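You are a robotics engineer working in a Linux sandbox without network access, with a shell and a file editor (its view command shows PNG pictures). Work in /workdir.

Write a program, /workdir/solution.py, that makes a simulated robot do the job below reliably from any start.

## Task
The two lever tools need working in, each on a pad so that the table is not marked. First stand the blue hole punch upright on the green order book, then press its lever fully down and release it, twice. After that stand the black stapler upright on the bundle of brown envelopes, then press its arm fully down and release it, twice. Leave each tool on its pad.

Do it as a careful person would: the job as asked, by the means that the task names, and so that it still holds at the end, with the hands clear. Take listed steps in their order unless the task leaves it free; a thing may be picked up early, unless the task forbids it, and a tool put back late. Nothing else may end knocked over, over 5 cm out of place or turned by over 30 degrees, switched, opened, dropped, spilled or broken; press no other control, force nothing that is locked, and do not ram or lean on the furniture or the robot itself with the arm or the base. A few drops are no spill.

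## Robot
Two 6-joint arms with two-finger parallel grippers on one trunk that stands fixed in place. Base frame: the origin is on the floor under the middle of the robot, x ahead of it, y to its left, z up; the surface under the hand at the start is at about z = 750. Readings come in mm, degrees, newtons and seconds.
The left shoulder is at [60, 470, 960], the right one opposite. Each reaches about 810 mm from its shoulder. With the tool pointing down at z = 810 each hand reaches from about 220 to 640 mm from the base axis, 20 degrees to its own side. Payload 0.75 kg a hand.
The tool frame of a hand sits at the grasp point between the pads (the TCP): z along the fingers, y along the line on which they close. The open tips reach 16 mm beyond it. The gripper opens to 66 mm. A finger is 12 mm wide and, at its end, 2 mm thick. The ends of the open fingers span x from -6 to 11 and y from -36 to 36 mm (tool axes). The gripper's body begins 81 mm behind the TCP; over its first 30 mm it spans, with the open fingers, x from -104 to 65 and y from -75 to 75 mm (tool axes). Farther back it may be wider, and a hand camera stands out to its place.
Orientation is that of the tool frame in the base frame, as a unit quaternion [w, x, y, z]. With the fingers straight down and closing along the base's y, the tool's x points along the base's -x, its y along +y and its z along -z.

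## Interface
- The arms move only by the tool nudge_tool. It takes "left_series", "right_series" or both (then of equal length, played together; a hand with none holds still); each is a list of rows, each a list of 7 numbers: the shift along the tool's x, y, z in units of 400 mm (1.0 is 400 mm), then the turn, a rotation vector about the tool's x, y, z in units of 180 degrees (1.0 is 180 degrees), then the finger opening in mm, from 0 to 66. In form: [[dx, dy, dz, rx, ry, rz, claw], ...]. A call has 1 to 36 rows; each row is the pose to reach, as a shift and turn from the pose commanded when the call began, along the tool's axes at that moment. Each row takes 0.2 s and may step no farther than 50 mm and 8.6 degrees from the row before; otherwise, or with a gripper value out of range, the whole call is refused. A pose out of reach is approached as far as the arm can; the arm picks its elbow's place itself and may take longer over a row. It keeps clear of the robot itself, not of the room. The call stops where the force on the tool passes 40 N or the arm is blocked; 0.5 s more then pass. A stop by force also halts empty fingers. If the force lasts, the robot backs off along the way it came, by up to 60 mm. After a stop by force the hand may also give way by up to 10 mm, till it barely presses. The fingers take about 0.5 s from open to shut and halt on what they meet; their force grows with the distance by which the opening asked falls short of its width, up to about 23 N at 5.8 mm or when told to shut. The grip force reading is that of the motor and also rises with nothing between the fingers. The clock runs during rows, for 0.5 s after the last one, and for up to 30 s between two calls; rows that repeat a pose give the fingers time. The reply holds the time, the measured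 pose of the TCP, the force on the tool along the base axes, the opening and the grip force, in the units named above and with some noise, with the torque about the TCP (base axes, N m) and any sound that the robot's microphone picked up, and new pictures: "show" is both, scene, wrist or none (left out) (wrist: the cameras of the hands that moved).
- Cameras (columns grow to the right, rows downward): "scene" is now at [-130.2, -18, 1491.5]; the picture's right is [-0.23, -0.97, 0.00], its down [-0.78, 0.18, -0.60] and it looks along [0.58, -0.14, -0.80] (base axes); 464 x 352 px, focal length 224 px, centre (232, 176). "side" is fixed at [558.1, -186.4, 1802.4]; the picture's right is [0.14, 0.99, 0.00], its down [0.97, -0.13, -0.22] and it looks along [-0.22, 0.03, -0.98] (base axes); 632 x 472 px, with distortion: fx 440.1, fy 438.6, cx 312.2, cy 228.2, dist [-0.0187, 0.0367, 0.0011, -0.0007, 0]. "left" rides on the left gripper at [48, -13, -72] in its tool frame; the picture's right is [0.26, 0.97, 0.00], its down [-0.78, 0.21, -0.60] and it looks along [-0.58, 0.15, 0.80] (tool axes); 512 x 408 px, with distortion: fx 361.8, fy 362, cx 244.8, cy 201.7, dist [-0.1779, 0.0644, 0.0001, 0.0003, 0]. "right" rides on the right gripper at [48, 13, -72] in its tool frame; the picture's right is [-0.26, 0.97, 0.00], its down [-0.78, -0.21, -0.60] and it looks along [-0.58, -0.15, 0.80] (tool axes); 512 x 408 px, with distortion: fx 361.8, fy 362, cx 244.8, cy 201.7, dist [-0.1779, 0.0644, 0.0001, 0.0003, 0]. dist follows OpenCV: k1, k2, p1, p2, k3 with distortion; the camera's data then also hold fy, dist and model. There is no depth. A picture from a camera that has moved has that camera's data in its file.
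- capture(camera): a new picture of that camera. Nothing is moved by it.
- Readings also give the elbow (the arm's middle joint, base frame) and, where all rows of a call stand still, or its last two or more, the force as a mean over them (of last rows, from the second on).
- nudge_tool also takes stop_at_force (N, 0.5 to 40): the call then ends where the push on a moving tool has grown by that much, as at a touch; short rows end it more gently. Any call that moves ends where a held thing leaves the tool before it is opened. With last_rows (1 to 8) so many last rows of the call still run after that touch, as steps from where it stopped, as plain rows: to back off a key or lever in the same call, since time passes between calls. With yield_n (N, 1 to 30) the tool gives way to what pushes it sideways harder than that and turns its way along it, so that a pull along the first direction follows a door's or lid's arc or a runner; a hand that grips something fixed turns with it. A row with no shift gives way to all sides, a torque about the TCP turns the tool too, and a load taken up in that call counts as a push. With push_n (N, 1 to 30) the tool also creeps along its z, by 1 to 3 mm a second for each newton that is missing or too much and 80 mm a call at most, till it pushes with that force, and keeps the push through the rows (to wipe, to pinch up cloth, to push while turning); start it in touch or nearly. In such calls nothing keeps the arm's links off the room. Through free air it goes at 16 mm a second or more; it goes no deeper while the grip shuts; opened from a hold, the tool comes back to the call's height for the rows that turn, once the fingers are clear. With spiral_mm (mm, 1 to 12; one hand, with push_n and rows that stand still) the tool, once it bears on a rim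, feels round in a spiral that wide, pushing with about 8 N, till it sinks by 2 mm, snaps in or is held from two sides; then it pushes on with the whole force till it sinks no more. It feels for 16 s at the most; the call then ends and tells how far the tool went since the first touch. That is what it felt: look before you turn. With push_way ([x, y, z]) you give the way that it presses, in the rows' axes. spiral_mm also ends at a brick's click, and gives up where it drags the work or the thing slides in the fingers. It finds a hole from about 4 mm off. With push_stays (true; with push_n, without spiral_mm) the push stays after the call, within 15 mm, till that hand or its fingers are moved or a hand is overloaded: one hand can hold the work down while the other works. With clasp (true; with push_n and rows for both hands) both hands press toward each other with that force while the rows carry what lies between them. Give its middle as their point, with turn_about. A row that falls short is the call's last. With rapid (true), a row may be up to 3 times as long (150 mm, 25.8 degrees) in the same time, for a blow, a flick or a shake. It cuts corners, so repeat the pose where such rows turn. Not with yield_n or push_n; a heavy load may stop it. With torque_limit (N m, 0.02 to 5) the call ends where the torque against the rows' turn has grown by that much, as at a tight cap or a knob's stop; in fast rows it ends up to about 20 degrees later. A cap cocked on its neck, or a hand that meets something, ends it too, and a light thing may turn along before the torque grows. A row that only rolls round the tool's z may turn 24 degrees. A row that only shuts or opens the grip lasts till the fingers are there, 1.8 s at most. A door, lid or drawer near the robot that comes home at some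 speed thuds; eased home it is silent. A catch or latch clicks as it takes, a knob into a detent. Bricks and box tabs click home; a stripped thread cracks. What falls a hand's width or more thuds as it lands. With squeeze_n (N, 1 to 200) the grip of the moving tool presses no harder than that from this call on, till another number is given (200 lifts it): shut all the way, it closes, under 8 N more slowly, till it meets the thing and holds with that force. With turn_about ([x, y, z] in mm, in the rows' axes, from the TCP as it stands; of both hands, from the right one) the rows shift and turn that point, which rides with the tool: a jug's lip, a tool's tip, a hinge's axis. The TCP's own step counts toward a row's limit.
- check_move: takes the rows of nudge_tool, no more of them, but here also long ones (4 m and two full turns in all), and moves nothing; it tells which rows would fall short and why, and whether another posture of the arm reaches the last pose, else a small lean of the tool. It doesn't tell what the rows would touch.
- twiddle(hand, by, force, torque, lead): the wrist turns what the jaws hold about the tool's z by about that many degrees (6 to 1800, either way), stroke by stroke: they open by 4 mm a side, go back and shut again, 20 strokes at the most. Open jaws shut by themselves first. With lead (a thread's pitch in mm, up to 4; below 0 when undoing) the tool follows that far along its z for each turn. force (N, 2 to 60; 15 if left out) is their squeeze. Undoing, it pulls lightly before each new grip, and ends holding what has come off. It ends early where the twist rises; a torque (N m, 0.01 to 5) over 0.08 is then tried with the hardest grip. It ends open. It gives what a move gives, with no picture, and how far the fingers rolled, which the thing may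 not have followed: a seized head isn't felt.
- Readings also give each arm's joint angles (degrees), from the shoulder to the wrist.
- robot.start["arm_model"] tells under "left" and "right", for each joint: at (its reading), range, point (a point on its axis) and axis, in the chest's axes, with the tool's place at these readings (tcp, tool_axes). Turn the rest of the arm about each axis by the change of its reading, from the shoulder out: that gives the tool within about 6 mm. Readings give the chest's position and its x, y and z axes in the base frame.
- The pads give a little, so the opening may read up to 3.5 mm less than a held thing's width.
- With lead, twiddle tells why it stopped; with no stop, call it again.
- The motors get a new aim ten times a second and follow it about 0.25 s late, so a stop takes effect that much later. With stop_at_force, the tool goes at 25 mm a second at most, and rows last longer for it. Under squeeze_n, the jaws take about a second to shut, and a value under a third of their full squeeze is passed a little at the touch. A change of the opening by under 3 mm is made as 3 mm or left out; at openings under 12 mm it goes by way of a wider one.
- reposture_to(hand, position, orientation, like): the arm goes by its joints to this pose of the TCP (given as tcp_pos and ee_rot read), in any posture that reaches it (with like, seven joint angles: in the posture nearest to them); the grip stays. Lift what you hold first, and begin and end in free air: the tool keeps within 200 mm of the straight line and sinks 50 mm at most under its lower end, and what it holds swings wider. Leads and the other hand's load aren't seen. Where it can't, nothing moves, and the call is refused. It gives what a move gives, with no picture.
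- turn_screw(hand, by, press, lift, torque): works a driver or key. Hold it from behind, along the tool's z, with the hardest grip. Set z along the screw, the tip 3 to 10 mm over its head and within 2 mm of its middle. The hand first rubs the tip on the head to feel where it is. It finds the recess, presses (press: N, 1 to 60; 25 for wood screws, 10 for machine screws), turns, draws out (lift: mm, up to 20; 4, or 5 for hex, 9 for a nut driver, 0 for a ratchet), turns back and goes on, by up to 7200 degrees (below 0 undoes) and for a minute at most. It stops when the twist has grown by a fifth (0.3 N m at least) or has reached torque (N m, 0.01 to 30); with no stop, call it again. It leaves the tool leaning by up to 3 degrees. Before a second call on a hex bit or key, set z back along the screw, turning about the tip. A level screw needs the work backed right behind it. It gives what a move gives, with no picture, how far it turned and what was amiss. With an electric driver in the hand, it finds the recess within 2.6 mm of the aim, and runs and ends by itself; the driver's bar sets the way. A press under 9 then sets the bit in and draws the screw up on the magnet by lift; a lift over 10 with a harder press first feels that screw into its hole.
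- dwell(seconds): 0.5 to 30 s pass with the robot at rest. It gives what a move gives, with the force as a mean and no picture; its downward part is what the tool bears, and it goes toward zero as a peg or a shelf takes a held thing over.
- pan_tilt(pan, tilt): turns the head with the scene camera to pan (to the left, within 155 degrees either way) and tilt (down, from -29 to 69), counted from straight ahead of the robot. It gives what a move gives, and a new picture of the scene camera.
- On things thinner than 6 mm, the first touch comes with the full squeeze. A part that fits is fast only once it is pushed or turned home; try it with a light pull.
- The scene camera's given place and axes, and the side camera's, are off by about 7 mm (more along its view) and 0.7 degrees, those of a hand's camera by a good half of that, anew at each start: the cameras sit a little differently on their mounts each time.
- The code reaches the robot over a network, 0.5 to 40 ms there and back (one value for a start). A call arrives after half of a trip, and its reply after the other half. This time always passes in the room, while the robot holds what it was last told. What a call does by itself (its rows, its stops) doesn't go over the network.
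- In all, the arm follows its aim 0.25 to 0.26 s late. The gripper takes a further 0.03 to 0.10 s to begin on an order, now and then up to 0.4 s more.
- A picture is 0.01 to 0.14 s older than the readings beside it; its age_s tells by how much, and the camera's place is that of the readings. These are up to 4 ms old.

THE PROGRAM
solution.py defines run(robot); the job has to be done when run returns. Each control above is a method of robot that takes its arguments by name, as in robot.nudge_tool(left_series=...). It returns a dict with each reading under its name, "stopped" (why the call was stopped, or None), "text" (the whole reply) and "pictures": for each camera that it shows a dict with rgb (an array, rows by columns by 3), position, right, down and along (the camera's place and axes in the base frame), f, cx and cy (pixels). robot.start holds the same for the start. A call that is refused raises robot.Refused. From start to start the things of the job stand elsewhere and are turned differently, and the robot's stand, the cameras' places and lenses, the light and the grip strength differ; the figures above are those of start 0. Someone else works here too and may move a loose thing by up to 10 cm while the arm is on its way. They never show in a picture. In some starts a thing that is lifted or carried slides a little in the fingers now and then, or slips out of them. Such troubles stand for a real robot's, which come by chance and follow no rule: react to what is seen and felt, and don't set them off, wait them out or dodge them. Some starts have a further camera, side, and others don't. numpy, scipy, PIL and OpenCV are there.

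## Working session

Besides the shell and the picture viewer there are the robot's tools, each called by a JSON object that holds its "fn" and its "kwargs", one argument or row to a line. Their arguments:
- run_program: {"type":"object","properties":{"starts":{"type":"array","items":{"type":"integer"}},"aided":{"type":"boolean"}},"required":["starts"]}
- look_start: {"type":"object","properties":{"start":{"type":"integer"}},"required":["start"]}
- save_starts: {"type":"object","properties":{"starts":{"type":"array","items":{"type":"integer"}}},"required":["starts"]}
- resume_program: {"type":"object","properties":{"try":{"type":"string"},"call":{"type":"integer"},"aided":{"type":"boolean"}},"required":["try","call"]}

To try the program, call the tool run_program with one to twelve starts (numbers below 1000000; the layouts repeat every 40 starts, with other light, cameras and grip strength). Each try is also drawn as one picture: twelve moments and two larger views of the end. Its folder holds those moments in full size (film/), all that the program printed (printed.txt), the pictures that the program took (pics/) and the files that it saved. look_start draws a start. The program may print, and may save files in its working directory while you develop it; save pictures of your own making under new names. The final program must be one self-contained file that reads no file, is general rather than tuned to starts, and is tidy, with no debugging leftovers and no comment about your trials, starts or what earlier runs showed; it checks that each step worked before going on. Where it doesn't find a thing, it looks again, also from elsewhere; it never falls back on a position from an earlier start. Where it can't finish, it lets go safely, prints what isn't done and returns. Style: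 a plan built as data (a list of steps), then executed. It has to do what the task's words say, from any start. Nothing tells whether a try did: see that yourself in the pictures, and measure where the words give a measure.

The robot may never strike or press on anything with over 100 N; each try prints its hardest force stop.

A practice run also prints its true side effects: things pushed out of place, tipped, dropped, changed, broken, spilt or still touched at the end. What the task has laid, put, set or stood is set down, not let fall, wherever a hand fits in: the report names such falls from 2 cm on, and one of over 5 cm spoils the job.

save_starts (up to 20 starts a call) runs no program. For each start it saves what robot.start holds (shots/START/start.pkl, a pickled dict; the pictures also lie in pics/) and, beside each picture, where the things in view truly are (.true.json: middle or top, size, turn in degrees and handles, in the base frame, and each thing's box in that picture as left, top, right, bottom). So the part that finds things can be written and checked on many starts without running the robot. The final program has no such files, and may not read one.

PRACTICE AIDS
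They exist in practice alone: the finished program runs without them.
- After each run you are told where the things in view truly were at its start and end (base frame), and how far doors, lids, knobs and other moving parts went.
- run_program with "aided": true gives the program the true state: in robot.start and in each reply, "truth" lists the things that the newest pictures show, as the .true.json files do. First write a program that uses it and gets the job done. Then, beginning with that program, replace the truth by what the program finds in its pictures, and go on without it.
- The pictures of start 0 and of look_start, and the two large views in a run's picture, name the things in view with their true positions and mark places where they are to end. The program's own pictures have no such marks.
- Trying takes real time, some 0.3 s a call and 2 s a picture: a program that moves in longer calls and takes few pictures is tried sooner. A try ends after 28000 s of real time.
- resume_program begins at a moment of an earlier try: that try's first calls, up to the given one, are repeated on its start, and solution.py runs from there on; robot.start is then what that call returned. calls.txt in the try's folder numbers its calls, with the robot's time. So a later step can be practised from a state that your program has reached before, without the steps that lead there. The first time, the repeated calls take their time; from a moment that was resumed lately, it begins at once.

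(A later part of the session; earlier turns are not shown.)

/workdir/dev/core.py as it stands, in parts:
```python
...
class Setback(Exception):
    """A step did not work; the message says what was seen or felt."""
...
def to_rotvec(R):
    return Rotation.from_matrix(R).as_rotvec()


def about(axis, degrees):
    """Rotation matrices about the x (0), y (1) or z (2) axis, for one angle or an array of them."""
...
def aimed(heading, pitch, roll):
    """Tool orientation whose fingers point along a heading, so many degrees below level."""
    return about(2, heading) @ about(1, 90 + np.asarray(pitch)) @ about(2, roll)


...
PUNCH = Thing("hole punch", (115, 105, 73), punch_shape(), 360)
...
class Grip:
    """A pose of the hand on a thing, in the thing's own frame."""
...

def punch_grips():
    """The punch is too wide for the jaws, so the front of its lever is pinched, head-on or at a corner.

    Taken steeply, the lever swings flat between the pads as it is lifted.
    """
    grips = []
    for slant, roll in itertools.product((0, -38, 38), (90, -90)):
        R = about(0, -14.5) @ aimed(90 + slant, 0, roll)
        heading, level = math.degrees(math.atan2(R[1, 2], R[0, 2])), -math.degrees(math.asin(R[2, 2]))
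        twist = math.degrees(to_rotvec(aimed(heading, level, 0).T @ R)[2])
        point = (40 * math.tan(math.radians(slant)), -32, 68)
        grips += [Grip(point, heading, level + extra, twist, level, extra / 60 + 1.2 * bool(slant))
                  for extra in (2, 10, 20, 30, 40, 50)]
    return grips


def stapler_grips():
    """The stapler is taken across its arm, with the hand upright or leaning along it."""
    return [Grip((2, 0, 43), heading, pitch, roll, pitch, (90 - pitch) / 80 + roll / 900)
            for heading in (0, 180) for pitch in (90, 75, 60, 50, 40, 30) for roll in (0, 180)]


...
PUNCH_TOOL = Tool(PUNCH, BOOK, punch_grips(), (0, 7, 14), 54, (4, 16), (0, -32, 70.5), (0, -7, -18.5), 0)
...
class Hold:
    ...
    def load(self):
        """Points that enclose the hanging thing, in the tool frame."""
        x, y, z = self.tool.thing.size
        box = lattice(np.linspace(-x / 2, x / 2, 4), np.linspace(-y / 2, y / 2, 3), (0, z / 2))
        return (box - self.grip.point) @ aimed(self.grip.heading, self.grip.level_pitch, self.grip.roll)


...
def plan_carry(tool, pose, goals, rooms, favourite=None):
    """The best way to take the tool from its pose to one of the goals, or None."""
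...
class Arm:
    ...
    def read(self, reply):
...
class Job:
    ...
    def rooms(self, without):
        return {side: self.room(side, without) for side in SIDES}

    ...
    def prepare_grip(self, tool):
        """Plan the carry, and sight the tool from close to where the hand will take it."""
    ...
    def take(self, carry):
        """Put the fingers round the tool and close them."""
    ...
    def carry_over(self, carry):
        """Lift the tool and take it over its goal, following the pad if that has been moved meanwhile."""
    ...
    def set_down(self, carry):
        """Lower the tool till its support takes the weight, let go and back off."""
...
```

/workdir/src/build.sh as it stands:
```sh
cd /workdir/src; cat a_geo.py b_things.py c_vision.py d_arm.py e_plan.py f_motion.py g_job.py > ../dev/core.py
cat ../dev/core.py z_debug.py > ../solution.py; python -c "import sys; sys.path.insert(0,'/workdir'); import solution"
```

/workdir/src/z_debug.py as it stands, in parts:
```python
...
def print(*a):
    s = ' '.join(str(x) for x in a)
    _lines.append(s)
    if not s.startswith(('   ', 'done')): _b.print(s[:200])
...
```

View /workdir/runs/008_start10/film.png

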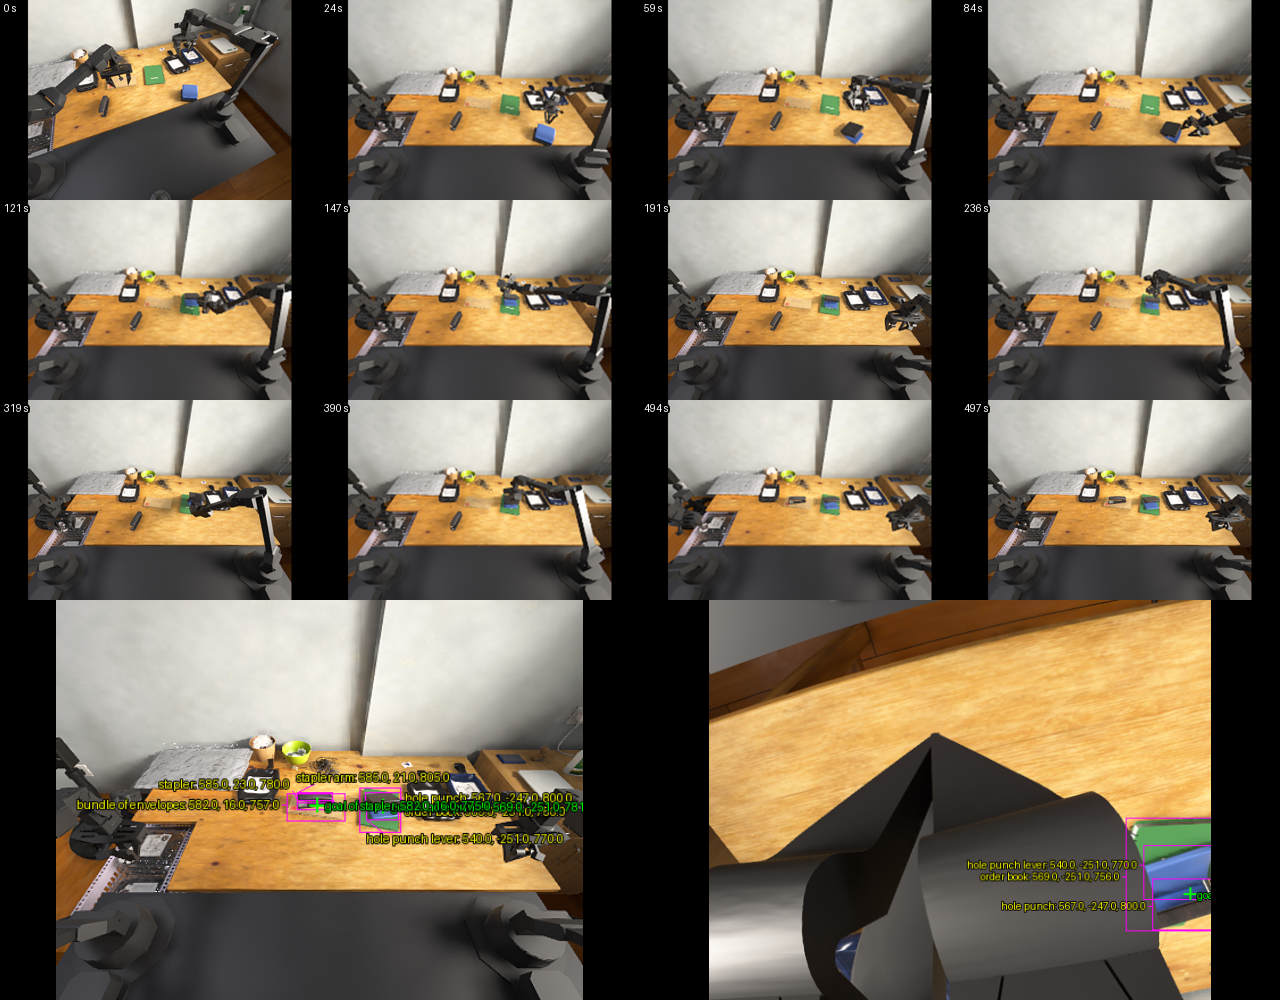

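```bash
cd /workdir; for s in 0 1 2 4 5 6 7 8 9 11; do echo "== $s"; grep -A4 -E '^   closed' runs/008_start$s/debug.txt | python3 -c "
import sys,re
t=sys.stdin.read().split('--')
for b in t:
    l=b.strip().split('\n')
    w=[x.split()[-1] for x in l[:3]]
    m=re.findall(r'(hole|stap) (\S+) (\S+) t(\d+)',b)
    print('  ',w,[x for x in m if x[3]!='0' or int(x[1].split(',')[2])>785], l[2][11:30])
"; grep -E '^   plan' runs/008_start$s/debug.txt | cut -c1-70; grep -E '^   pressed' runs/008_start$s/debug.txt | tr '\n' ';'; echo; grep -c thud runs/008_start$s/debug.txt; tail -1 runs/008_start$s/debug.txt; done
```

```text
== 0
   ['10.9', '9.0', '9.0'] [('hole', '608,-284,794', '-91', '2')] [ -6.2  -5.  -11.1]
   ['32.8', '34.7', '34.3'] [('stap', '559,38,797', '-135', '21')] [-3.3 -6.6 -2.4] [ 
   plan right 90 24 90 [ 611. -283.  273.  763.] 0.8 [ -29.   32.  129
   plan right 180 40 0 [557.  38. 228. 764.] 1.9 [  42.   41.   98.   
   pressed 16.3 14.6 17.1 2 -1.2;   pressed 18.0 15.5 18.6 2 0.6;
2
cpu 33
== 1
   ['26.9', '9.0', '9.0'] [('hole', '599,-149,807', '-100', '2')] [-3.1 -0.8  1.1] [-
   ['8.9', '8.9', '8.9'] [('hole', '616,-170,814', '-99', '1')] [-4.  -1.   4.6] [ 
   ['34.9', '34.9', '34.9'] [('stap', '593,123,809', '91', '2')] [-5.6  2.   5.5] [ 
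   plan right 90 54 90 [ 603. -168.  261.  763.] 1.5 [ 52.  42.  81.  
   plan right 90 16 90 [ 628. -182.  257.  763.] 0.3 [  47.   52.   82
   plan left 180 40 0 [595. 124.  93. 764.] 2.4 [-30.  47.  86. -67.  
   pressed 12.9 18.2 18.2 2 -2.2;   pressed 19.8 14.1 14.4 2 4.1;   pressed 17.6 22.2 11.0 2 3.7;   pressed 19.5 19.5 10.1 2 5.5;
3
cpu 20
== 2
   ['10.6', '9.1', '9.1'] [('hole', '654,-216,790', '-97', '2')] [ -5.1  -3.3 -13.2]
   ['9.1', '9.1', '9.1'] [('hole', '632,-208,796', '-92', '4')] [-5.1 -5.9 -5.7] [ 
   ['31.9', '31.9', '31.9'] [('stap', '572,47,797', '-82', '13')] [ -3.8   5.1 -14. ]
   ['34.8', '34.8', '34.8'] [('stap', '559,36,808', '-91', '1')] [-2.5  4.3  5.5] [ 
   plan right 90 24 90 [ 650. -212.  266.  763.] 0.6 [ 11.  30. 134. -
   plan right 90 16 90 [ 640. -195.  267.  763.] 0.1 [  38.   51.   85
   plan left 0 40 0 [566.  44. 278. 764.] 2.3 [-21.  26. 134.  68. -40
   plan left 0 40 0 [570.  39. 278. 764.] 2.5 [-22.  27. 132.  68. -39
   plan left 0 40 0 [560.  37. 271. 764.] 2.6 [-29.  59.  55. -57.  46
   pressed 22.4 14.1 15.2 2 4.6;   pressed 20.5 13.4 15.8 2 2.7;   pressed 16.5 19.5 13.7 2 5.5;   pressed 15.9 14.2 13.2 2 4.7;
4
cpu 20
== 4
   ['30.2', '8.9', '8.9'] [('hole', '483,-79,813', '1', '3')] [ -4.5  -3.2 -10.6]
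   ['10.3', '8.9', '8.9'] [('hole', '477,-84,807', '3', '2')] [-2.2 -0.  10.2] [ 
   ['32.1', '32.1', '32.1'] [('stap', '547,182,795', '75', '3')] [-4.3  1.6 -5.9] [ 
   ['32.1', '32.1', '32.1'] [('stap', '522,183,805', '76', '3')] [-6.   4.8  3. ] [ 
   plan right 90 54 90 [495. -78.   3. 763.] 2.3 [  9.  24. 116.  35. 
   plan right 90 24 90 [488. -75.   5. 763.] 0.4 [ 23.  48.  84.  84. 
   plan left 0 75 0 [547. 167. 256. 764.] 1.3 [ -35.   24.  115.   17.
   plan left 0 75 0 [547. 167. 256. 764.] 1.3 [ -38.   26.  111.   16.
   plan left 180 75 0 [531. 182.  77. 764.] 0.4 [-25.  53.  55. -16.  
   pressed 17.1 18.9 21.9 2 0.4;   pressed 18.0 13.0 18.6 2 1.4;   pressed 17.5 15.6 17.9 2 6.1;   pressed 13.5 13.8 18.8 2 2.2;
4
cpu 24
== 5
   ['11.7', '9.0', '9.0'] [('hole', '627,-256,790', '-87', '2')] [ -5.6  -3.4 -15. ]
   ['9.1', '9.1', '9.1'] [('hole', '629,-291,815', '-85', '9')] [-5.8 -0.4  0.3] [ 
   ['32.6', '31.9', '31.9'] [('stap', '540,24,791', '70', '3')] [ -5.3  -4.  -11.1]
   plan right 90 24 90 [ 636. -273.  269.  763.] 0.9 [ -18.   31.  129
   plan right 90 16 90 [ 638. -306.  271.  763.] 1.2 [  29.   42.  107
   plan right 0 40 0 [552.  21.  67. 764.] 1.2 [  50.   31.  122.  118
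   pressed 17.7 18.6 16.9 2 1.3;   pressed 18.7 18.1 16.9 2 2.6;   pressed 14.0 19.0 11.4 2 8.2;   pressed 12.8 17.2 11.5 2 8.3;
3
cpu 20
== 6
   ['9.9', '8.7', '8.7'] [('hole', '544,-193,799', '-118', '2')] [ -4.2  -2.7 -13.4]
   ['32.9', '32.9', '32.9'] [('stap', '520,40,799', '-26', '3')] [-5.8  2.8 -4.4] [ 
   plan right 90 24 90 [ 554. -200.  242.  763.] 0.7 [  9.  27. 149. -
   plan left 0 60 0 [535.  39. 331. 764.] 1.7 [-58.  31. 106. -43.  22
   plan left 0 60 0 [529.  36. 331. 764.] 0.7 [-60.  31. 106. -42.  21
   pressed 18.5 18.6 22.2 2 0.7;   pressed 18.4 14.9 18.7 2 0.8;   pressed 10.9 13.9 11.3 2 2.1;   pressed 17.9 12.1 13.1 2 5.9;
4
cpu 16
== 7
   ['25.5', '9.1', '9.1'] [('hole', '598,-186,799', '-102', '8')] [-5.1 -3.  -8.9] [ 
   ['9.1', '9.1', '9.1'] [('hole', '591,-210,810', '-102', '7')] [-4.  -5.  -1.6] [ 
   ['32.2', '32.2', '32.2'] [('stap', '572,87,799', '-80', '2')] [-4.6  5.5 -3.5] [ 
   plan right 90 54 90 [ 598. -200.  254.  763.] 1.9 [ 36.  43.  79.  
   plan right 90 16 90 [ 601. -226.  248.  763.] 0.1 [  45.   51.   85
   plan left 0 50 0 [584.  80. 280. 764.] 2.3 [ -56.   49.   74.   34.
   plan left 0 50 0 [576.  79. 280. 764.] 1.6 [-27.  37. 100. -52.  55
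   plan left 0 50 0 [577.  70. 280. 764.] 2.3 [ -57.   51.   70.   32.
   plan left 0 50 0 [579.  81. 280. 764.] 1.6 [-27.  37.  99. -52.  55
   pressed 17.6 15.8 18.4 2 1.7;   pressed 19.6 14.1 17.6 2 3.2;   pressed 16.3 16.7 15.0 2 6.5;   pressed 15.5 18.1 15.0 2 5.5;
4
cpu 21
== 8
   ['27.6', '9.3', '9.3'] [('hole', '583,-234,804', '-98', '3')] [-4.  -1.9  5.7] [ 
   ['31.8', '31.8', '31.8'] [('stap', '573,13,801', '165', '3')] [-5.   5.2 -4.6] [ 
   plan right 90 64 90 [ 571. -221.  258.  763.] 2.1 [  59.   52.   57
   plan left 180 40 0 [583.  -1. 164. 764.] 3.0 [ -54.   48.   83.   3
   pressed 19.3 11.9 17.6 2 1.3;   pressed 25.6 17.0 21.0 2 7.5;   pressed 15.6 17.4 11.5 2 4.5;   pressed 16.5 19.5 8.5 2 5.6;
4
cpu 18
== 9
   ['9.6', '9.0', '9.0'] [('hole', '670,-214,798', '-80', '5')] [ -7.   -2.6 -10.3]
   ['8.9', '8.9', '8.8'] [('hole', '675,-231,819', '-84', '4')] [-2.8 -2.8  7.2] [ 
   ['32.1', '32.0', '32.0'] [] [-4.3  4.4 -1.6] [ 
   ['35.0', '35.0', '35.0'] [('stap', '558,-62,811', '4', '2')] [-6.4 -2.1  6.5] [ 
   plan right 90 24 -90 [ 675. -242.  273.  763.] 1.3 [ 46.  45.  95. 
   plan right 90 16 90 [ 686. -257.  267.  763.] 0.5 [  28.   48.   91
   plan left 0 90 0 [436.  58.  45. 750.] 4.0 [-46.  25. 110.   0.  45
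   plan left 0 90 0 [399.  99.  45. 750.] 3.8 [-47.  26. 108.   0.  46
   plan right 0 50 0 [563. -75.  -1. 764.] 0.9 [ 62.  55.  63. -30.  2
   pressed 18.5 30.0 17.9 2 0.3;   pressed 26.2 21.8 16.5 2 7.6;   pressed 18.7 12.0 13.7 2 0.2;   pressed 17.8 15.9 15.2 2 -0.4;
4
cpu 32
== 11
   ['10.1', '9.0', '9.0'] [('hole', '609,-81,796', '-33', '1')] [ -5.5  -4.5 -12.1]
   ['32.8', '32.8', '32.8'] [('stap', '607,190,807', '9', '3')] [-5.   0.3  3.4] [ 
   plan right 90 24 -90 [615. -84. 329. 763.] 0.6 [ -1.  37. 113.  65.
   plan left 0 75 0 [609. 195.   8. 764.] 1.1 [-43.  30. 104.  -3.  32
   pressed 18.6 32.4 17.3 2 5.9;   pressed 18.7 32.3 17.2 2 5.9;   pressed 16.0 14.0 15.7 2 -0.5;   pressed 19.1 10.9 13.5 2 0.5;
3
cpu 18
```

```bash
cd /workdir; cat dev/mont.py | head -30; python - <<'EOF'
import pickle,numpy as np,cv2
ims=[]
for s,idx in ((1,None),(4,None),(7,None),(8,None),(9,None),(5,None)):
    L=pickle.load(open(f'runs/008_start{s}/log.pkl','rb'))
    P=[(i,r['pictures']['right']['rgb']) for i,(n,kw,r) in enumerate(L) if n=='capture' and 'right' in r['pictures']]
    ims+= [p for i,p in P[:2]]
ims=[cv2.resize(im,(400,319),interpolation=cv2.INTER_AREA) for im in ims]
M=np.vstack([np.hstack(ims[i:i+4]) for i in (0,4,8)])
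cv2.imwrite('dev/m1.png',M[...,::-1])
EOF
```

```text
import sys,pickle,numpy as np,cv2
def mont(ims,cols,scale=1):
    h=max(i.shape[0] for i in ims); w=max(i.shape[1] for i in ims)
    rows=(len(ims)+cols-1)//cols
    M=np.zeros((rows*h,cols*w,3),np.uint8)
    for k,i in enumerate(ims):
        r,c=divmod(k,cols); M[r*h:r*h+i.shape[0],c*w:c*w+i.shape[1]]=i
    if scale!=1: M=cv2.resize(M,None,fx=scale,fy=scale,interpolation=cv2.INTER_AREA if scale<1 else cv2.INTER_CUBIC)
    return M
if __name__=='__main__':
    cam=sys.argv[1]; a,b=int(sys.argv[2]),int(sys.argv[3])
    ims=[]
    for s in range(a,b):
        d=pickle.load(open(f'shots/{s}/start.pkl','rb'))
        if cam not in d['pictures']: continue
        im=d['pictures'][cam]['rgb'][:,:,::-1].copy()
        cv2.putText(im,str(s),(5,20),0,0.7,(0,255,255),2); ims.append(im)
    cv2.imwrite(sys.argv[4],mont(ims,int(sys.argv[5])))
```

View /workdir/dev/m1.png

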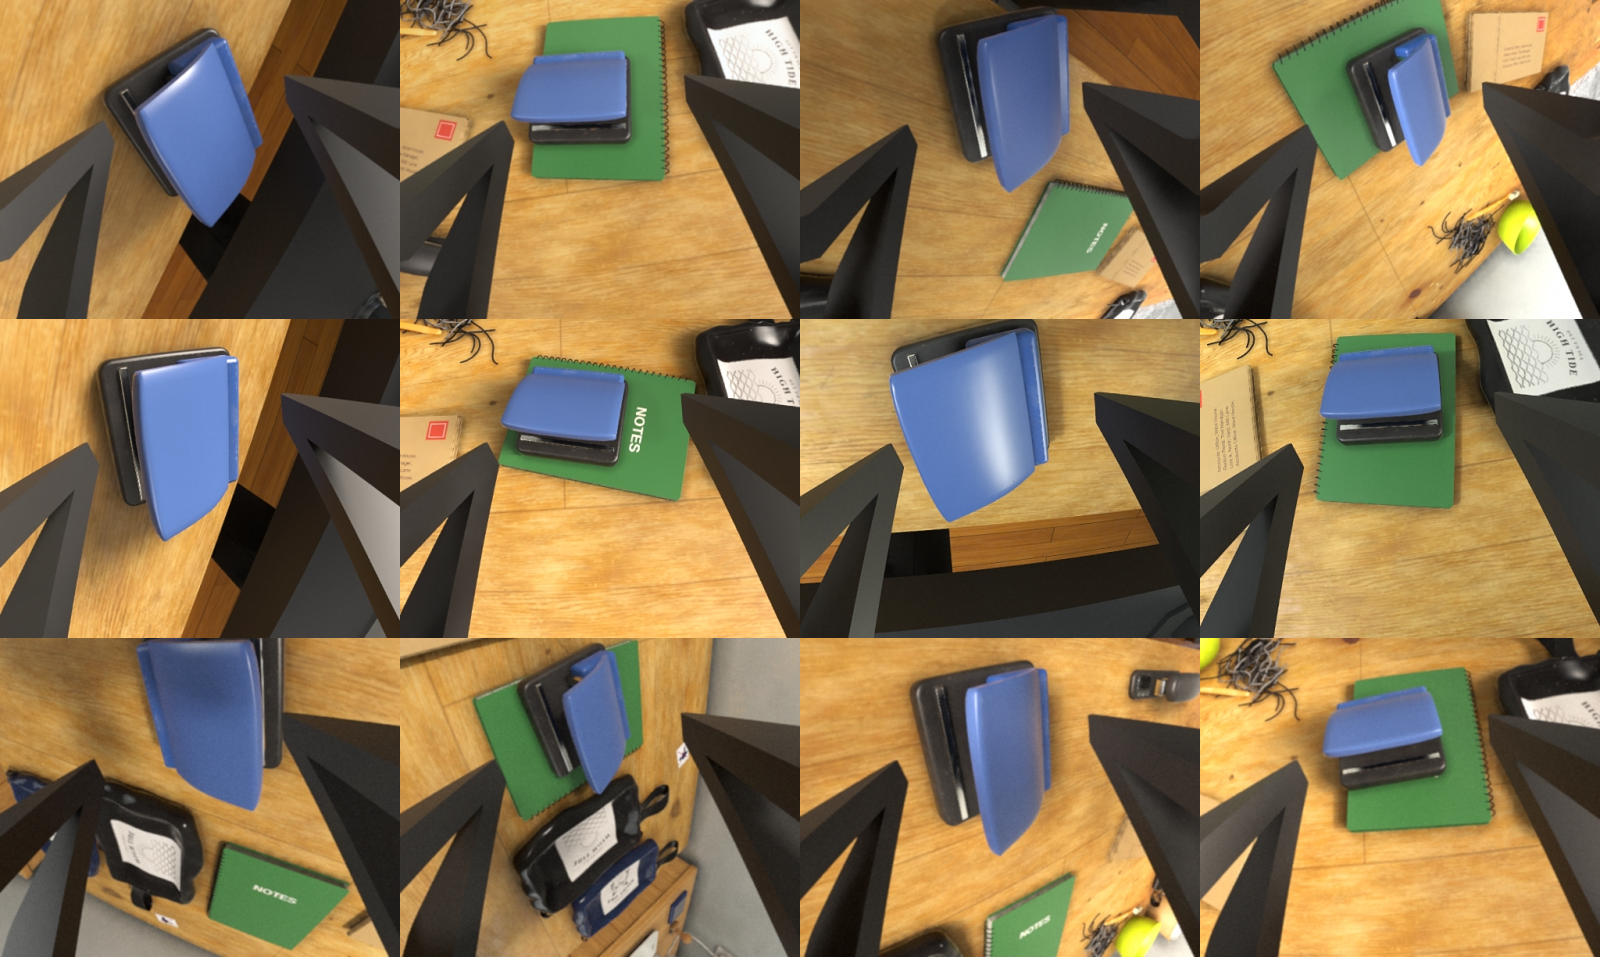

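```bash
cd /workdir; python - <<'EOF'
import re
s=open('src/b_things.py').read()
a=s.index('def punch_grips'); b=s.index('def stapler_grips')
s=s[:a]+'''def punch_grips():
    """The punch is too wide for the jaws, so its lever is pinched: at the front, a corner or a side.

    Where the hand is steeper than the lever, the punch tilts by as much as it is lifted.
    """
    places = ((0, (0, -32, 68), 14.5), (20, (14, -33, 68), 14.5), (40, (30, -30, 67), 14.5),
              (65, (40, -21, 63.5), 16.5), (90, (40, -17, 62), 18))     # slant, point, slope of the lever
    grips = []
    for (slant, point, slope), sign, roll in itertools.product(places, (1, -1), (90, -90)):
        R = about(0, -slope) @ aimed(90 + sign * slant, 0, roll)
        heading, level = math.degrees(math.atan2(R[1, 2], R[0, 2])), -math.degrees(math.asin(R[2, 2]))
        twist = math.degrees(to_rotvec(aimed(heading, level, 0).T @ R)[2])
        grips += [Grip((sign * point[0], *point[1:]), heading, pitch, twist, level, slant / 100 + ((pitch - level) / 18) ** 2)
                  for pitch in (17, 24, 33, 44) if slant or sign > 0]
    return grips


'''+s[b:]
open('src/b_things.py','w').write(s)
EOF
sh src/build.sh; cat dev/tp.py; python - <<'EOF'
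import sys; sys.path.insert(0,'/workdir/dev')
from core import *
for g in PUNCH_TOOL.grips[::4]: print(g.point, round(g.heading), round(g.pitch), round(g.roll), round(g.level_pitch,1), round(g.cost,2))
EOF
```

```text
from tv import *
def layout(s):
    T={}
    for f in glob.glob(f'/workdir/shots/{s}/pics/*.true.json'):
        for t in json.load(open(f))['things']: T[t['name']]=t
    return {th:tpose(T[th.name]) for th in THINGS}
def rooms(P,tool):
    out={}
    for side in SIDES:
        o=SIDES[side=='left']; q=postures(o,SHOULDERS[o]+[150,0,10],aimed(0,90,0))[0]
        out[side]=Room(np.zeros(Room.SHAPE),[placed(np.vstack(t.parts),P[t]) for t in THINGS if t is not tool.thing]+arm_bulk(o,q))
    return out
if __name__=='__main__':
  rng=np.random.default_rng(int(sys.argv[1])); jit=float(sys.argv[2])
  for s in range(40):
    P=layout(s); out=f'{s:2d}'
    for t in P: P[t][:2]+=rng.uniform(-jit,jit,2)
    for tool in (PUNCH_TOOL,STAPLER_TOOL):
        pp=P[tool.pad]; t0=time.time()
        Rm=rooms(P,tool); c=plan_carry(tool,P[tool.thing],pad_goals(tool,pp),Rm)
        if not c or c.cost>3.3:
            c2=plan_stopover(tool,P,Rm)
            if c2 and (not c or c2.cost<c.cost): print('   stopover',tool.thing.name,c and round(c.cost,1),round(c2.cost,1),c2.hold.side,P[tool.thing],c2.goal); P[tool.thing]=c2.goal; c=plan_carry(tool,P[tool.thing],pad_goals(tool,pp),Rm)
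        if not c: out+=' | NONE'+' '*60; continue
        h=c.hold; J=follow(h.side,c.p,c.R,c.q); lo=carried(h.load(),c.p,c.R)[...,2].min()-750
        out+=f" | {h.side[0]} p{h.grip.pitch:.0f} h{h.grip.heading:3.0f} r{h.grip.roll:4.0f} c{c.cost:.1f} m{pad_margin(tool,c.goal,pp):3.0f} h{lo:.0f} {c.q[2]:3.0f} {J[-1][2]:3.0f} e{c.end[3]:.0f} {time.time()-t0:.1f}"
        P[tool.thing]=c.goal
        try:
            p,R,q=plan_press(tool,c.goal,h.side,Rm[h.side],J[-1]); out+=f" P{-math.degrees(math.asin(R[2,2])):.0f} {wrap(math.degrees(math.atan2(R[1,1],R[0,1]))-90-c.goal[2],180):3.0f} {q[2]:.0f}"
        except Setback as e: out+=' NOPRESS'
    print(out)
(0, -32, 68) 90 17 90 14.5 0.02
(0, -32, 68) 90 17 -90 14.5 0.02
(14, -33, 68) 111 17 95 13.6 0.24
(14, -33, 68) 111 17 -85 13.6 0.24
(-14, -33, 68) 69 17 85 13.6 0.24
(-14, -33, 68) 69 17 -95 13.6 0.24
(30, -30, 67) 131 17 99 11.1 0.51
(30, -30, 67) 131 17 -81 11.1 0.51
(-30, -30, 67) 49 17 81 11.1 0.51
(-30, -30, 67) 49 17 -99 11.1 0.51
(40, -21, 63.5) 156 17 105 6.9 0.97
(40, -21, 63.5) 156 17 -75 6.9 0.97
(-40, -21, 63.5) 24 17 75 6.9 0.97
(-40, -21, 63.5) 24 17 -105 6.9 0.97
(40, -17, 62) 180 17 108 -0.0 1.79
(40, -17, 62) 180 17 -72 -0.0 1.79
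(-40, -17, 62) 0 17 72 -0.0 1.79
(-40, -17, 62) 0 17 -108 -0.0 1.79
```

```bash
cd /workdir; cat > src/x_exp.py <<'EOF'

import dataclasses
def pinch_test(job, slant):
    grips = [g for g in PUNCH_TOOL.grips if abs(abs(g.heading - 90) - slant) < 5 and g.pitch < 30]
    tool = dataclasses.replace(PUNCH_TOOL, grips=grips)
    def choose(tool_, favourite=None):
        pose = job.poses[PUNCH]
        c = plan_carry(tool, pose, [(0, pose + [0, 0, 8, 0])], job.rooms(without=PUNCH), favourite)
        if c is None: raise Setback('no carry')
        return c
    job.choose_carry = choose
    try:
        carry = job.prepare_grip(tool)
    except Setback as e:
        print('skip', slant, e); return
    job.take(carry)
    job.robot.capture(camera=job.arm.side)
    carry = job.carry_over(carry)
    job.robot.capture(camera=job.arm.side)
    job.robot.capture(camera='scene')
    job.set_down(carry)
    job.robot.capture(camera='scene')
PLAN = [("s", Job.survey), ("65", pinch_test, 65), ("90", pinch_test, 90), ("40", pinch_test, 40)]
EOF
cat > src/exp.sh <<'EOF'
cd /workdir/src; sh build.sh; cat ../dev/core.py $1 z_debug.py > ../solution.py
EOF
sh src/exp.sh x_exp.py
```

```text
(no output)
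```

{"fn": "run_program", "kwargs": {
  "starts": [1,4,7,8],
  "aided": true
}}

```text
start 1: the program ran to its end; ended at 42 s after 30 calls; force stops 0; side effects: hole punch lever is still touched; picture: runs/009_start1/film.png
truly, at the start (base frame, mm): hole punch middle [284.0, -199.0, 769.0], turned 144.0 degrees; order book middle [616.0, -172.0, 756.0], turned 80.0 degrees; hole punch lever middle [290.0, -191.0, 808.0], turned to -0.0 degrees (shut 0.0, open 16.0); stapler middle [455.0, 76.0, 766.0], turned 79.0 degrees; bundle of envelopes middle [602.0, 127.0, 757.0], turned -110.0 degrees; stapler arm middle [455.0, 77.0, 791.0], turned to -0.0 degrees (shut 0.0, open 9.0)
truly, at the end (base frame, mm): hole punch middle [331.0, -195.0, 778.0], turned 144.0 degrees; order book middle [616.0, -172.0, 756.0], turned 80.0 degrees; hole punch lever middle [332.0, -186.0, 817.0], turned to -0.0 degrees (shut 0.0, open 16.0); stapler middle [455.0, 76.0, 766.0], turned 79.0 degrees; bundle of envelopes middle [602.0, 127.0, 757.0], turned -110.0 degrees; stapler arm middle [455.0, 77.0, 791.0], turned to -0.0 degrees (shut 0.0, open 9.0); wave pouch middle [622.0, -381.0, 759.0], its own corners [[505.0, -310.0, 762.0], [509.0, -456.0, 766.0], [552.0, -477.0, 762.0], [806.0, -368.0, 762.0]], 96% lying open
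truly, parts that move: hole punch lever turns from 0 (shut) to 16 (open) degrees: -0 at the start, -0 to -0 on the way, -0 at the end; stapler arm turns from 0 (shut) to 9 (open) degrees: -0 at the start, -0 to -0 on the way, -0 at the end
skip 90 no carry
skip 40 no carry

start 4: the program ran to its end; ended at 8 s after 5 calls; force stops 0; side effects: none; picture: runs/009_start4/film.png
truly, at the start (base frame, mm): hole punch middle [330.0, -301.0, 769.0], turned 38.0 degrees; order book middle [471.0, -81.0, 756.0], turned 3.0 degrees; hole punch lever middle [336.0, -309.0, 808.0], turned to -0.0 degrees (shut 0.0, open 16.0); stapler middle [370.0, 261.0, 766.0], turned -97.0 degrees; bundle of envelopes middle [531.0, 174.0, 757.0], turned 75.0 degrees; stapler arm middle [370.0, 260.0, 791.0], turned to -0.0 degrees (shut 0.0, open 9.0)
truly, at the end (base frame, mm): hole punch middle [330.0, -301.0, 769.0], turned 38.0 degrees; order book middle [471.0, -81.0, 756.0], turned 3.0 degrees; hole punch lever middle [336.0, -309.0, 808.0], turned to -0.0 degrees (shut 0.0, open 16.0); stapler middle [370.0, 261.0, 766.0], turned -97.0 degrees; bundle of envelopes middle [531.0, 174.0, 757.0], turned 75.0 degrees; stapler arm middle [370.0, 260.0, 791.0], turned to -0.0 degrees (shut 0.0, open 9.0)
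truly, parts that move: hole punch lever turns from 0 (shut) to 16 (open) degrees: -0 at the start, -0 to -0 on the way, -0 at the end; stapler arm turns from 0 (shut) to 9 (open) degrees: -0 at the start, -0 to -0 on the way, -0 at the end
skip 65 no carry
skip 90 no carry
skip 40 no carry

start 7: the program ran to its end; ended at 38 s after 26 calls; force stops 0; side effects: hole punch lever is still touched; picture: runs/009_start7/film.png
truly, at the start (base frame, mm): hole punch middle [322.0, -226.0, 769.0], turned 112.0 degrees; order book middle [605.0, -211.0, 756.0], turned 164.0 degrees; hole punch lever middle [332.0, -222.0, 808.0], turned to -0.0 degrees (shut 0.0, open 16.0); stapler middle [396.0, 159.0, 766.0], turned -114.0 degrees; bundle of envelopes middle [583.0, 82.0, 757.0], turned -96.0 degrees; stapler arm middle [395.0, 158.0, 791.0], turned to -0.0 degrees (shut 0.0, open 9.0)
truly, at the end (base frame, mm): hole punch middle [362.0, -254.0, 781.0], turned 110.0 degrees; order book middle [605.0, -211.0, 756.0], turned 164.0 degrees; hole punch lever middle [364.0, -251.0, 821.0], turned to -0.0 degrees (shut 0.0, open 16.0); stapler middle [396.0, 159.0, 766.0], turned -114.0 degrees; bundle of envelopes middle [583.0, 82.0, 757.0], turned -96.0 degrees; stapler arm middle [395.0, 158.0, 791.0], turned to -0.0 degrees (shut 0.0, open 9.0); wave pouch middle [622.0, -431.0, 759.0], its own corners [[505.0, -360.0, 762.0], [509.0, -506.0, 766.0], [552.0, -527.0, 762.0], [806.0, -418.0, 762.0]], 96% lying open; owl pouch middle [676.0, -614.0, 759.0], its own corners [[564.0, -532.0, 762.0], [559.0, -678.0, 766.0], [598.0, -703.0, 761.0], [864.0, -619.0, 762.0]], 98% lying open; tag cord middle [762.0, -51.0, 751.0]; tag cord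 middle [751.0, -30.0, 751.0]
truly, parts that move: hole punch lever turns from 0 (shut) to 16 (open) degrees: -0 at the start, -0 to 3.2 on the way, -0 at the end; stapler arm turns from 0 (shut) to 9 (open) degrees: -0 at the start, -0 to -0 on the way, -0 at the end
skip 90 no carry
skip 40 no carry

start 8: the program ran to its end; ended at 21 s after 10 calls; force stops 0; side effects: none; picture: runs/009_start8/film.png
truly, at the start (base frame, mm): hole punch middle [369.0, -114.0, 769.0], turned -166.0 degrees; order book middle [579.0, -224.0, 756.0], turned -102.0 degrees; hole punch lever middle [367.0, -104.0, 808.0], turned to -0.0 degrees (shut 0.0, open 16.0); stapler middle [380.0, 221.0, 766.0], turned -103.0 degrees; bundle of envelopes middle [577.0, -2.0, 757.0], turned 6.0 degrees; stapler arm middle [380.0, 220.0, 791.0], turned to -0.0 degrees (shut 0.0, open 9.0)
truly, at the end (base frame, mm): hole punch middle [369.0, -114.0, 769.0], turned -166.0 degrees; order book middle [579.0, -224.0, 756.0], turned -102.0 degrees; hole punch lever middle [367.0, -104.0, 808.0], turned to -0.0 degrees (shut 0.0, open 16.0); stapler middle [380.0, 221.0, 766.0], turned -103.0 degrees; bundle of envelopes middle [577.0, -2.0, 757.0], turned 6.0 degrees; stapler arm middle [380.0, 220.0, 791.0], turned to -0.0 degrees (shut 0.0, open 9.0); tag cord middle [751.0, -30.0, 751.0]; tag cord middle [762.0, -51.0, 751.0]; tag cord middle [763.0, -17.0, 753.0]; tag cord middle [782.0, -18.0, 754.0]; tag cord middle [783.0, -19.0, 752.0]; tag cord middle [798.0, -9.0, 757.0]
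truly, parts that move: hole punch lever turns from 0 (shut) to 16 (open) degrees: -0 at the start, -0 to -0 on the way, -0 at the end; stapler arm turns from 0 (shut) to 9 (open) degrees: -0 at the start, -0 to -0 on the way, -0 at the end
skip 65 no carry
skip 90 no carry
skip 40 no carry
```

```bash
cd /workdir; for s in 1 7; do cut -c1-150 runs/009_start$s/debug.txt | tail -n +7; done; python - <<'EOF'
import pickle,numpy as np,cv2
ims=[]
for s in (1,7):
    L=pickle.load(open(f'runs/009_start{s}/log.pkl','rb'))
    P=[(i,r['pictures']['right']['rgb']) for i,(n,kw,r) in enumerate(L) if n=='capture' and 'right' in r['pictures']]
    ims+= [p for i,p in P[-3:]]
M=np.vstack([np.hstack(ims[i:i+3]) for i in (0,3)])
cv2.imwrite('dev/m1.png',M[...,::-1])
EOF
```

```text
   PIC call 9  ['right'] hole 284,-199,769 144 t0 | orde 616,-172,756 80 t0 | stap 455,76,766 79 t0 | bund 602,127,757 -110 t0
   look hole punch [ 282. -194.  143.  750.] 0.69 [0.42, 0.34, 0.28] 0.76
   plan right 24 24 75 [ 282. -194.  151.  750.] 6.5 [ 27.  53.  79.  37. 105. -75.]
   at grip [-0.1  0.6  0.7] [ -5.1  -4.3 -17.2]
   closed 15.8
   PIC call 14  ['right'] hole 285,-198,769 145 t0 | orde 616,-172,756 80 t0 | stap 455,76,766 79 t0 | bund 602,127,757 -110 t0
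   lifted [-4.5 -2.7 -1.1] [ -4.5  -2.7 -23.1] 8.5
   carried [-1.1 -2.4  4. ] [-1.1 -2.4 -6.1] 8.5
   PIC call 19  ['right'] hole 294,-197,819 147 t13 | orde 616,-172,756 80 t0 | stap 455,76,766 79 t0 | bund 602,127,757 -110 t0
   PIC call 20  ['scene'] hole 294,-197,819 147 t13 | orde 616,-172,756 80 t0 | stap 455,76,766 79 t0 | bund 602,127,757 -110 t0
      down [ 0.5  0.5 10.3] [-2.5 -2.6 -5.7] 2.6
      down [0.1 0.4 8.2] [-2.9 -2.7 -4.8] 3.2
      down [0.6 0.9 4.9] [-2.4 -2.2 -5.1] 3.8
      down [0.6 0.9 2.6] [-2.4 -2.2 -4.4] 4.8
      down [0.8 0.9 2.3] [-2.2 -2.2 -1.7] 7.9
   set [1.8 1.  1.2] [-1.2 -2.1  0.2] 8.7 8.5
   PIC call 30  ['scene'] hole 331,-195,778 144 t7 | orde 616,-172,756 80 t0 | stap 455,76,766 79 t0 | bund 602,127,757 -110 t0
done: 65
skip 90 no carry
done: 90
skip 40 no carry
done: 40
cpu 8
   PIC call 9  ['right'] hole 322,-226,769 112 t0 | orde 605,-211,756 164 t0 | stap 396,159,766 -114 t0 | bund 583,82,757 -96 t0
   look hole punch [ 336. -222.  105.  750.] 0.81 [0.35, 0.23, 0.2] 0.84
   plan right 24 24 75 [ 336. -222.  113.  750.] 5.1 [ 10.  44. 100.  53.  87. -74.]
   at grip [-0.3  0.  -0.1] [-0.6 -1.8 -2.2]
   closed 18.9
   PIC call 14  ['right'] hole 322,-226,769 112 t0 | orde 605,-211,756 164 t0 | stap 396,159,766 -114 t0 | bund 583,82,757 -96 t0
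   lifted [-3.8 -0.6  3. ] [ -3.8  -0.6 -19. ] 8.4
   carried [-3.  -2.2 -1.4] [-3.  -2.2 -7.4] 8.4
   PIC call 17  ['right'] hole 336,-233,812 115 t16 | orde 605,-211,756 164 t0 | stap 396,159,766 -114 t0 | bund 583,82,757 -96 t0
   PIC call 18  ['scene'] hole 336,-233,812 115 t16 | orde 605,-211,756 164 t0 | stap 396,159,766 -114 t0 | bund 583,82,757 -96 t0
      down [ 0.1  0.1 10.4] [-3.5 -2.4 -5.6] 2.4
      down [0.  0.  8.7] [-3.6 -2.5 -4.3] 3.2
      down [1.1 0.1 7.6] [-2.5 -2.4 -2.4] 6.9
   set [ 1.6 -0.1  6.9] [-2.  -2.6 -0.1] 8.1 8.4
   PIC call 26  ['scene'] hole 362,-254,781 110 t11 | orde 605,-211,756 164 t0 | stap 396,159,766 -114 t0 | bund 583,82,757 -96 t0
done: 65
skip 90 no carry
done: 90
skip 40 no carry
done: 40
cpu 8
```

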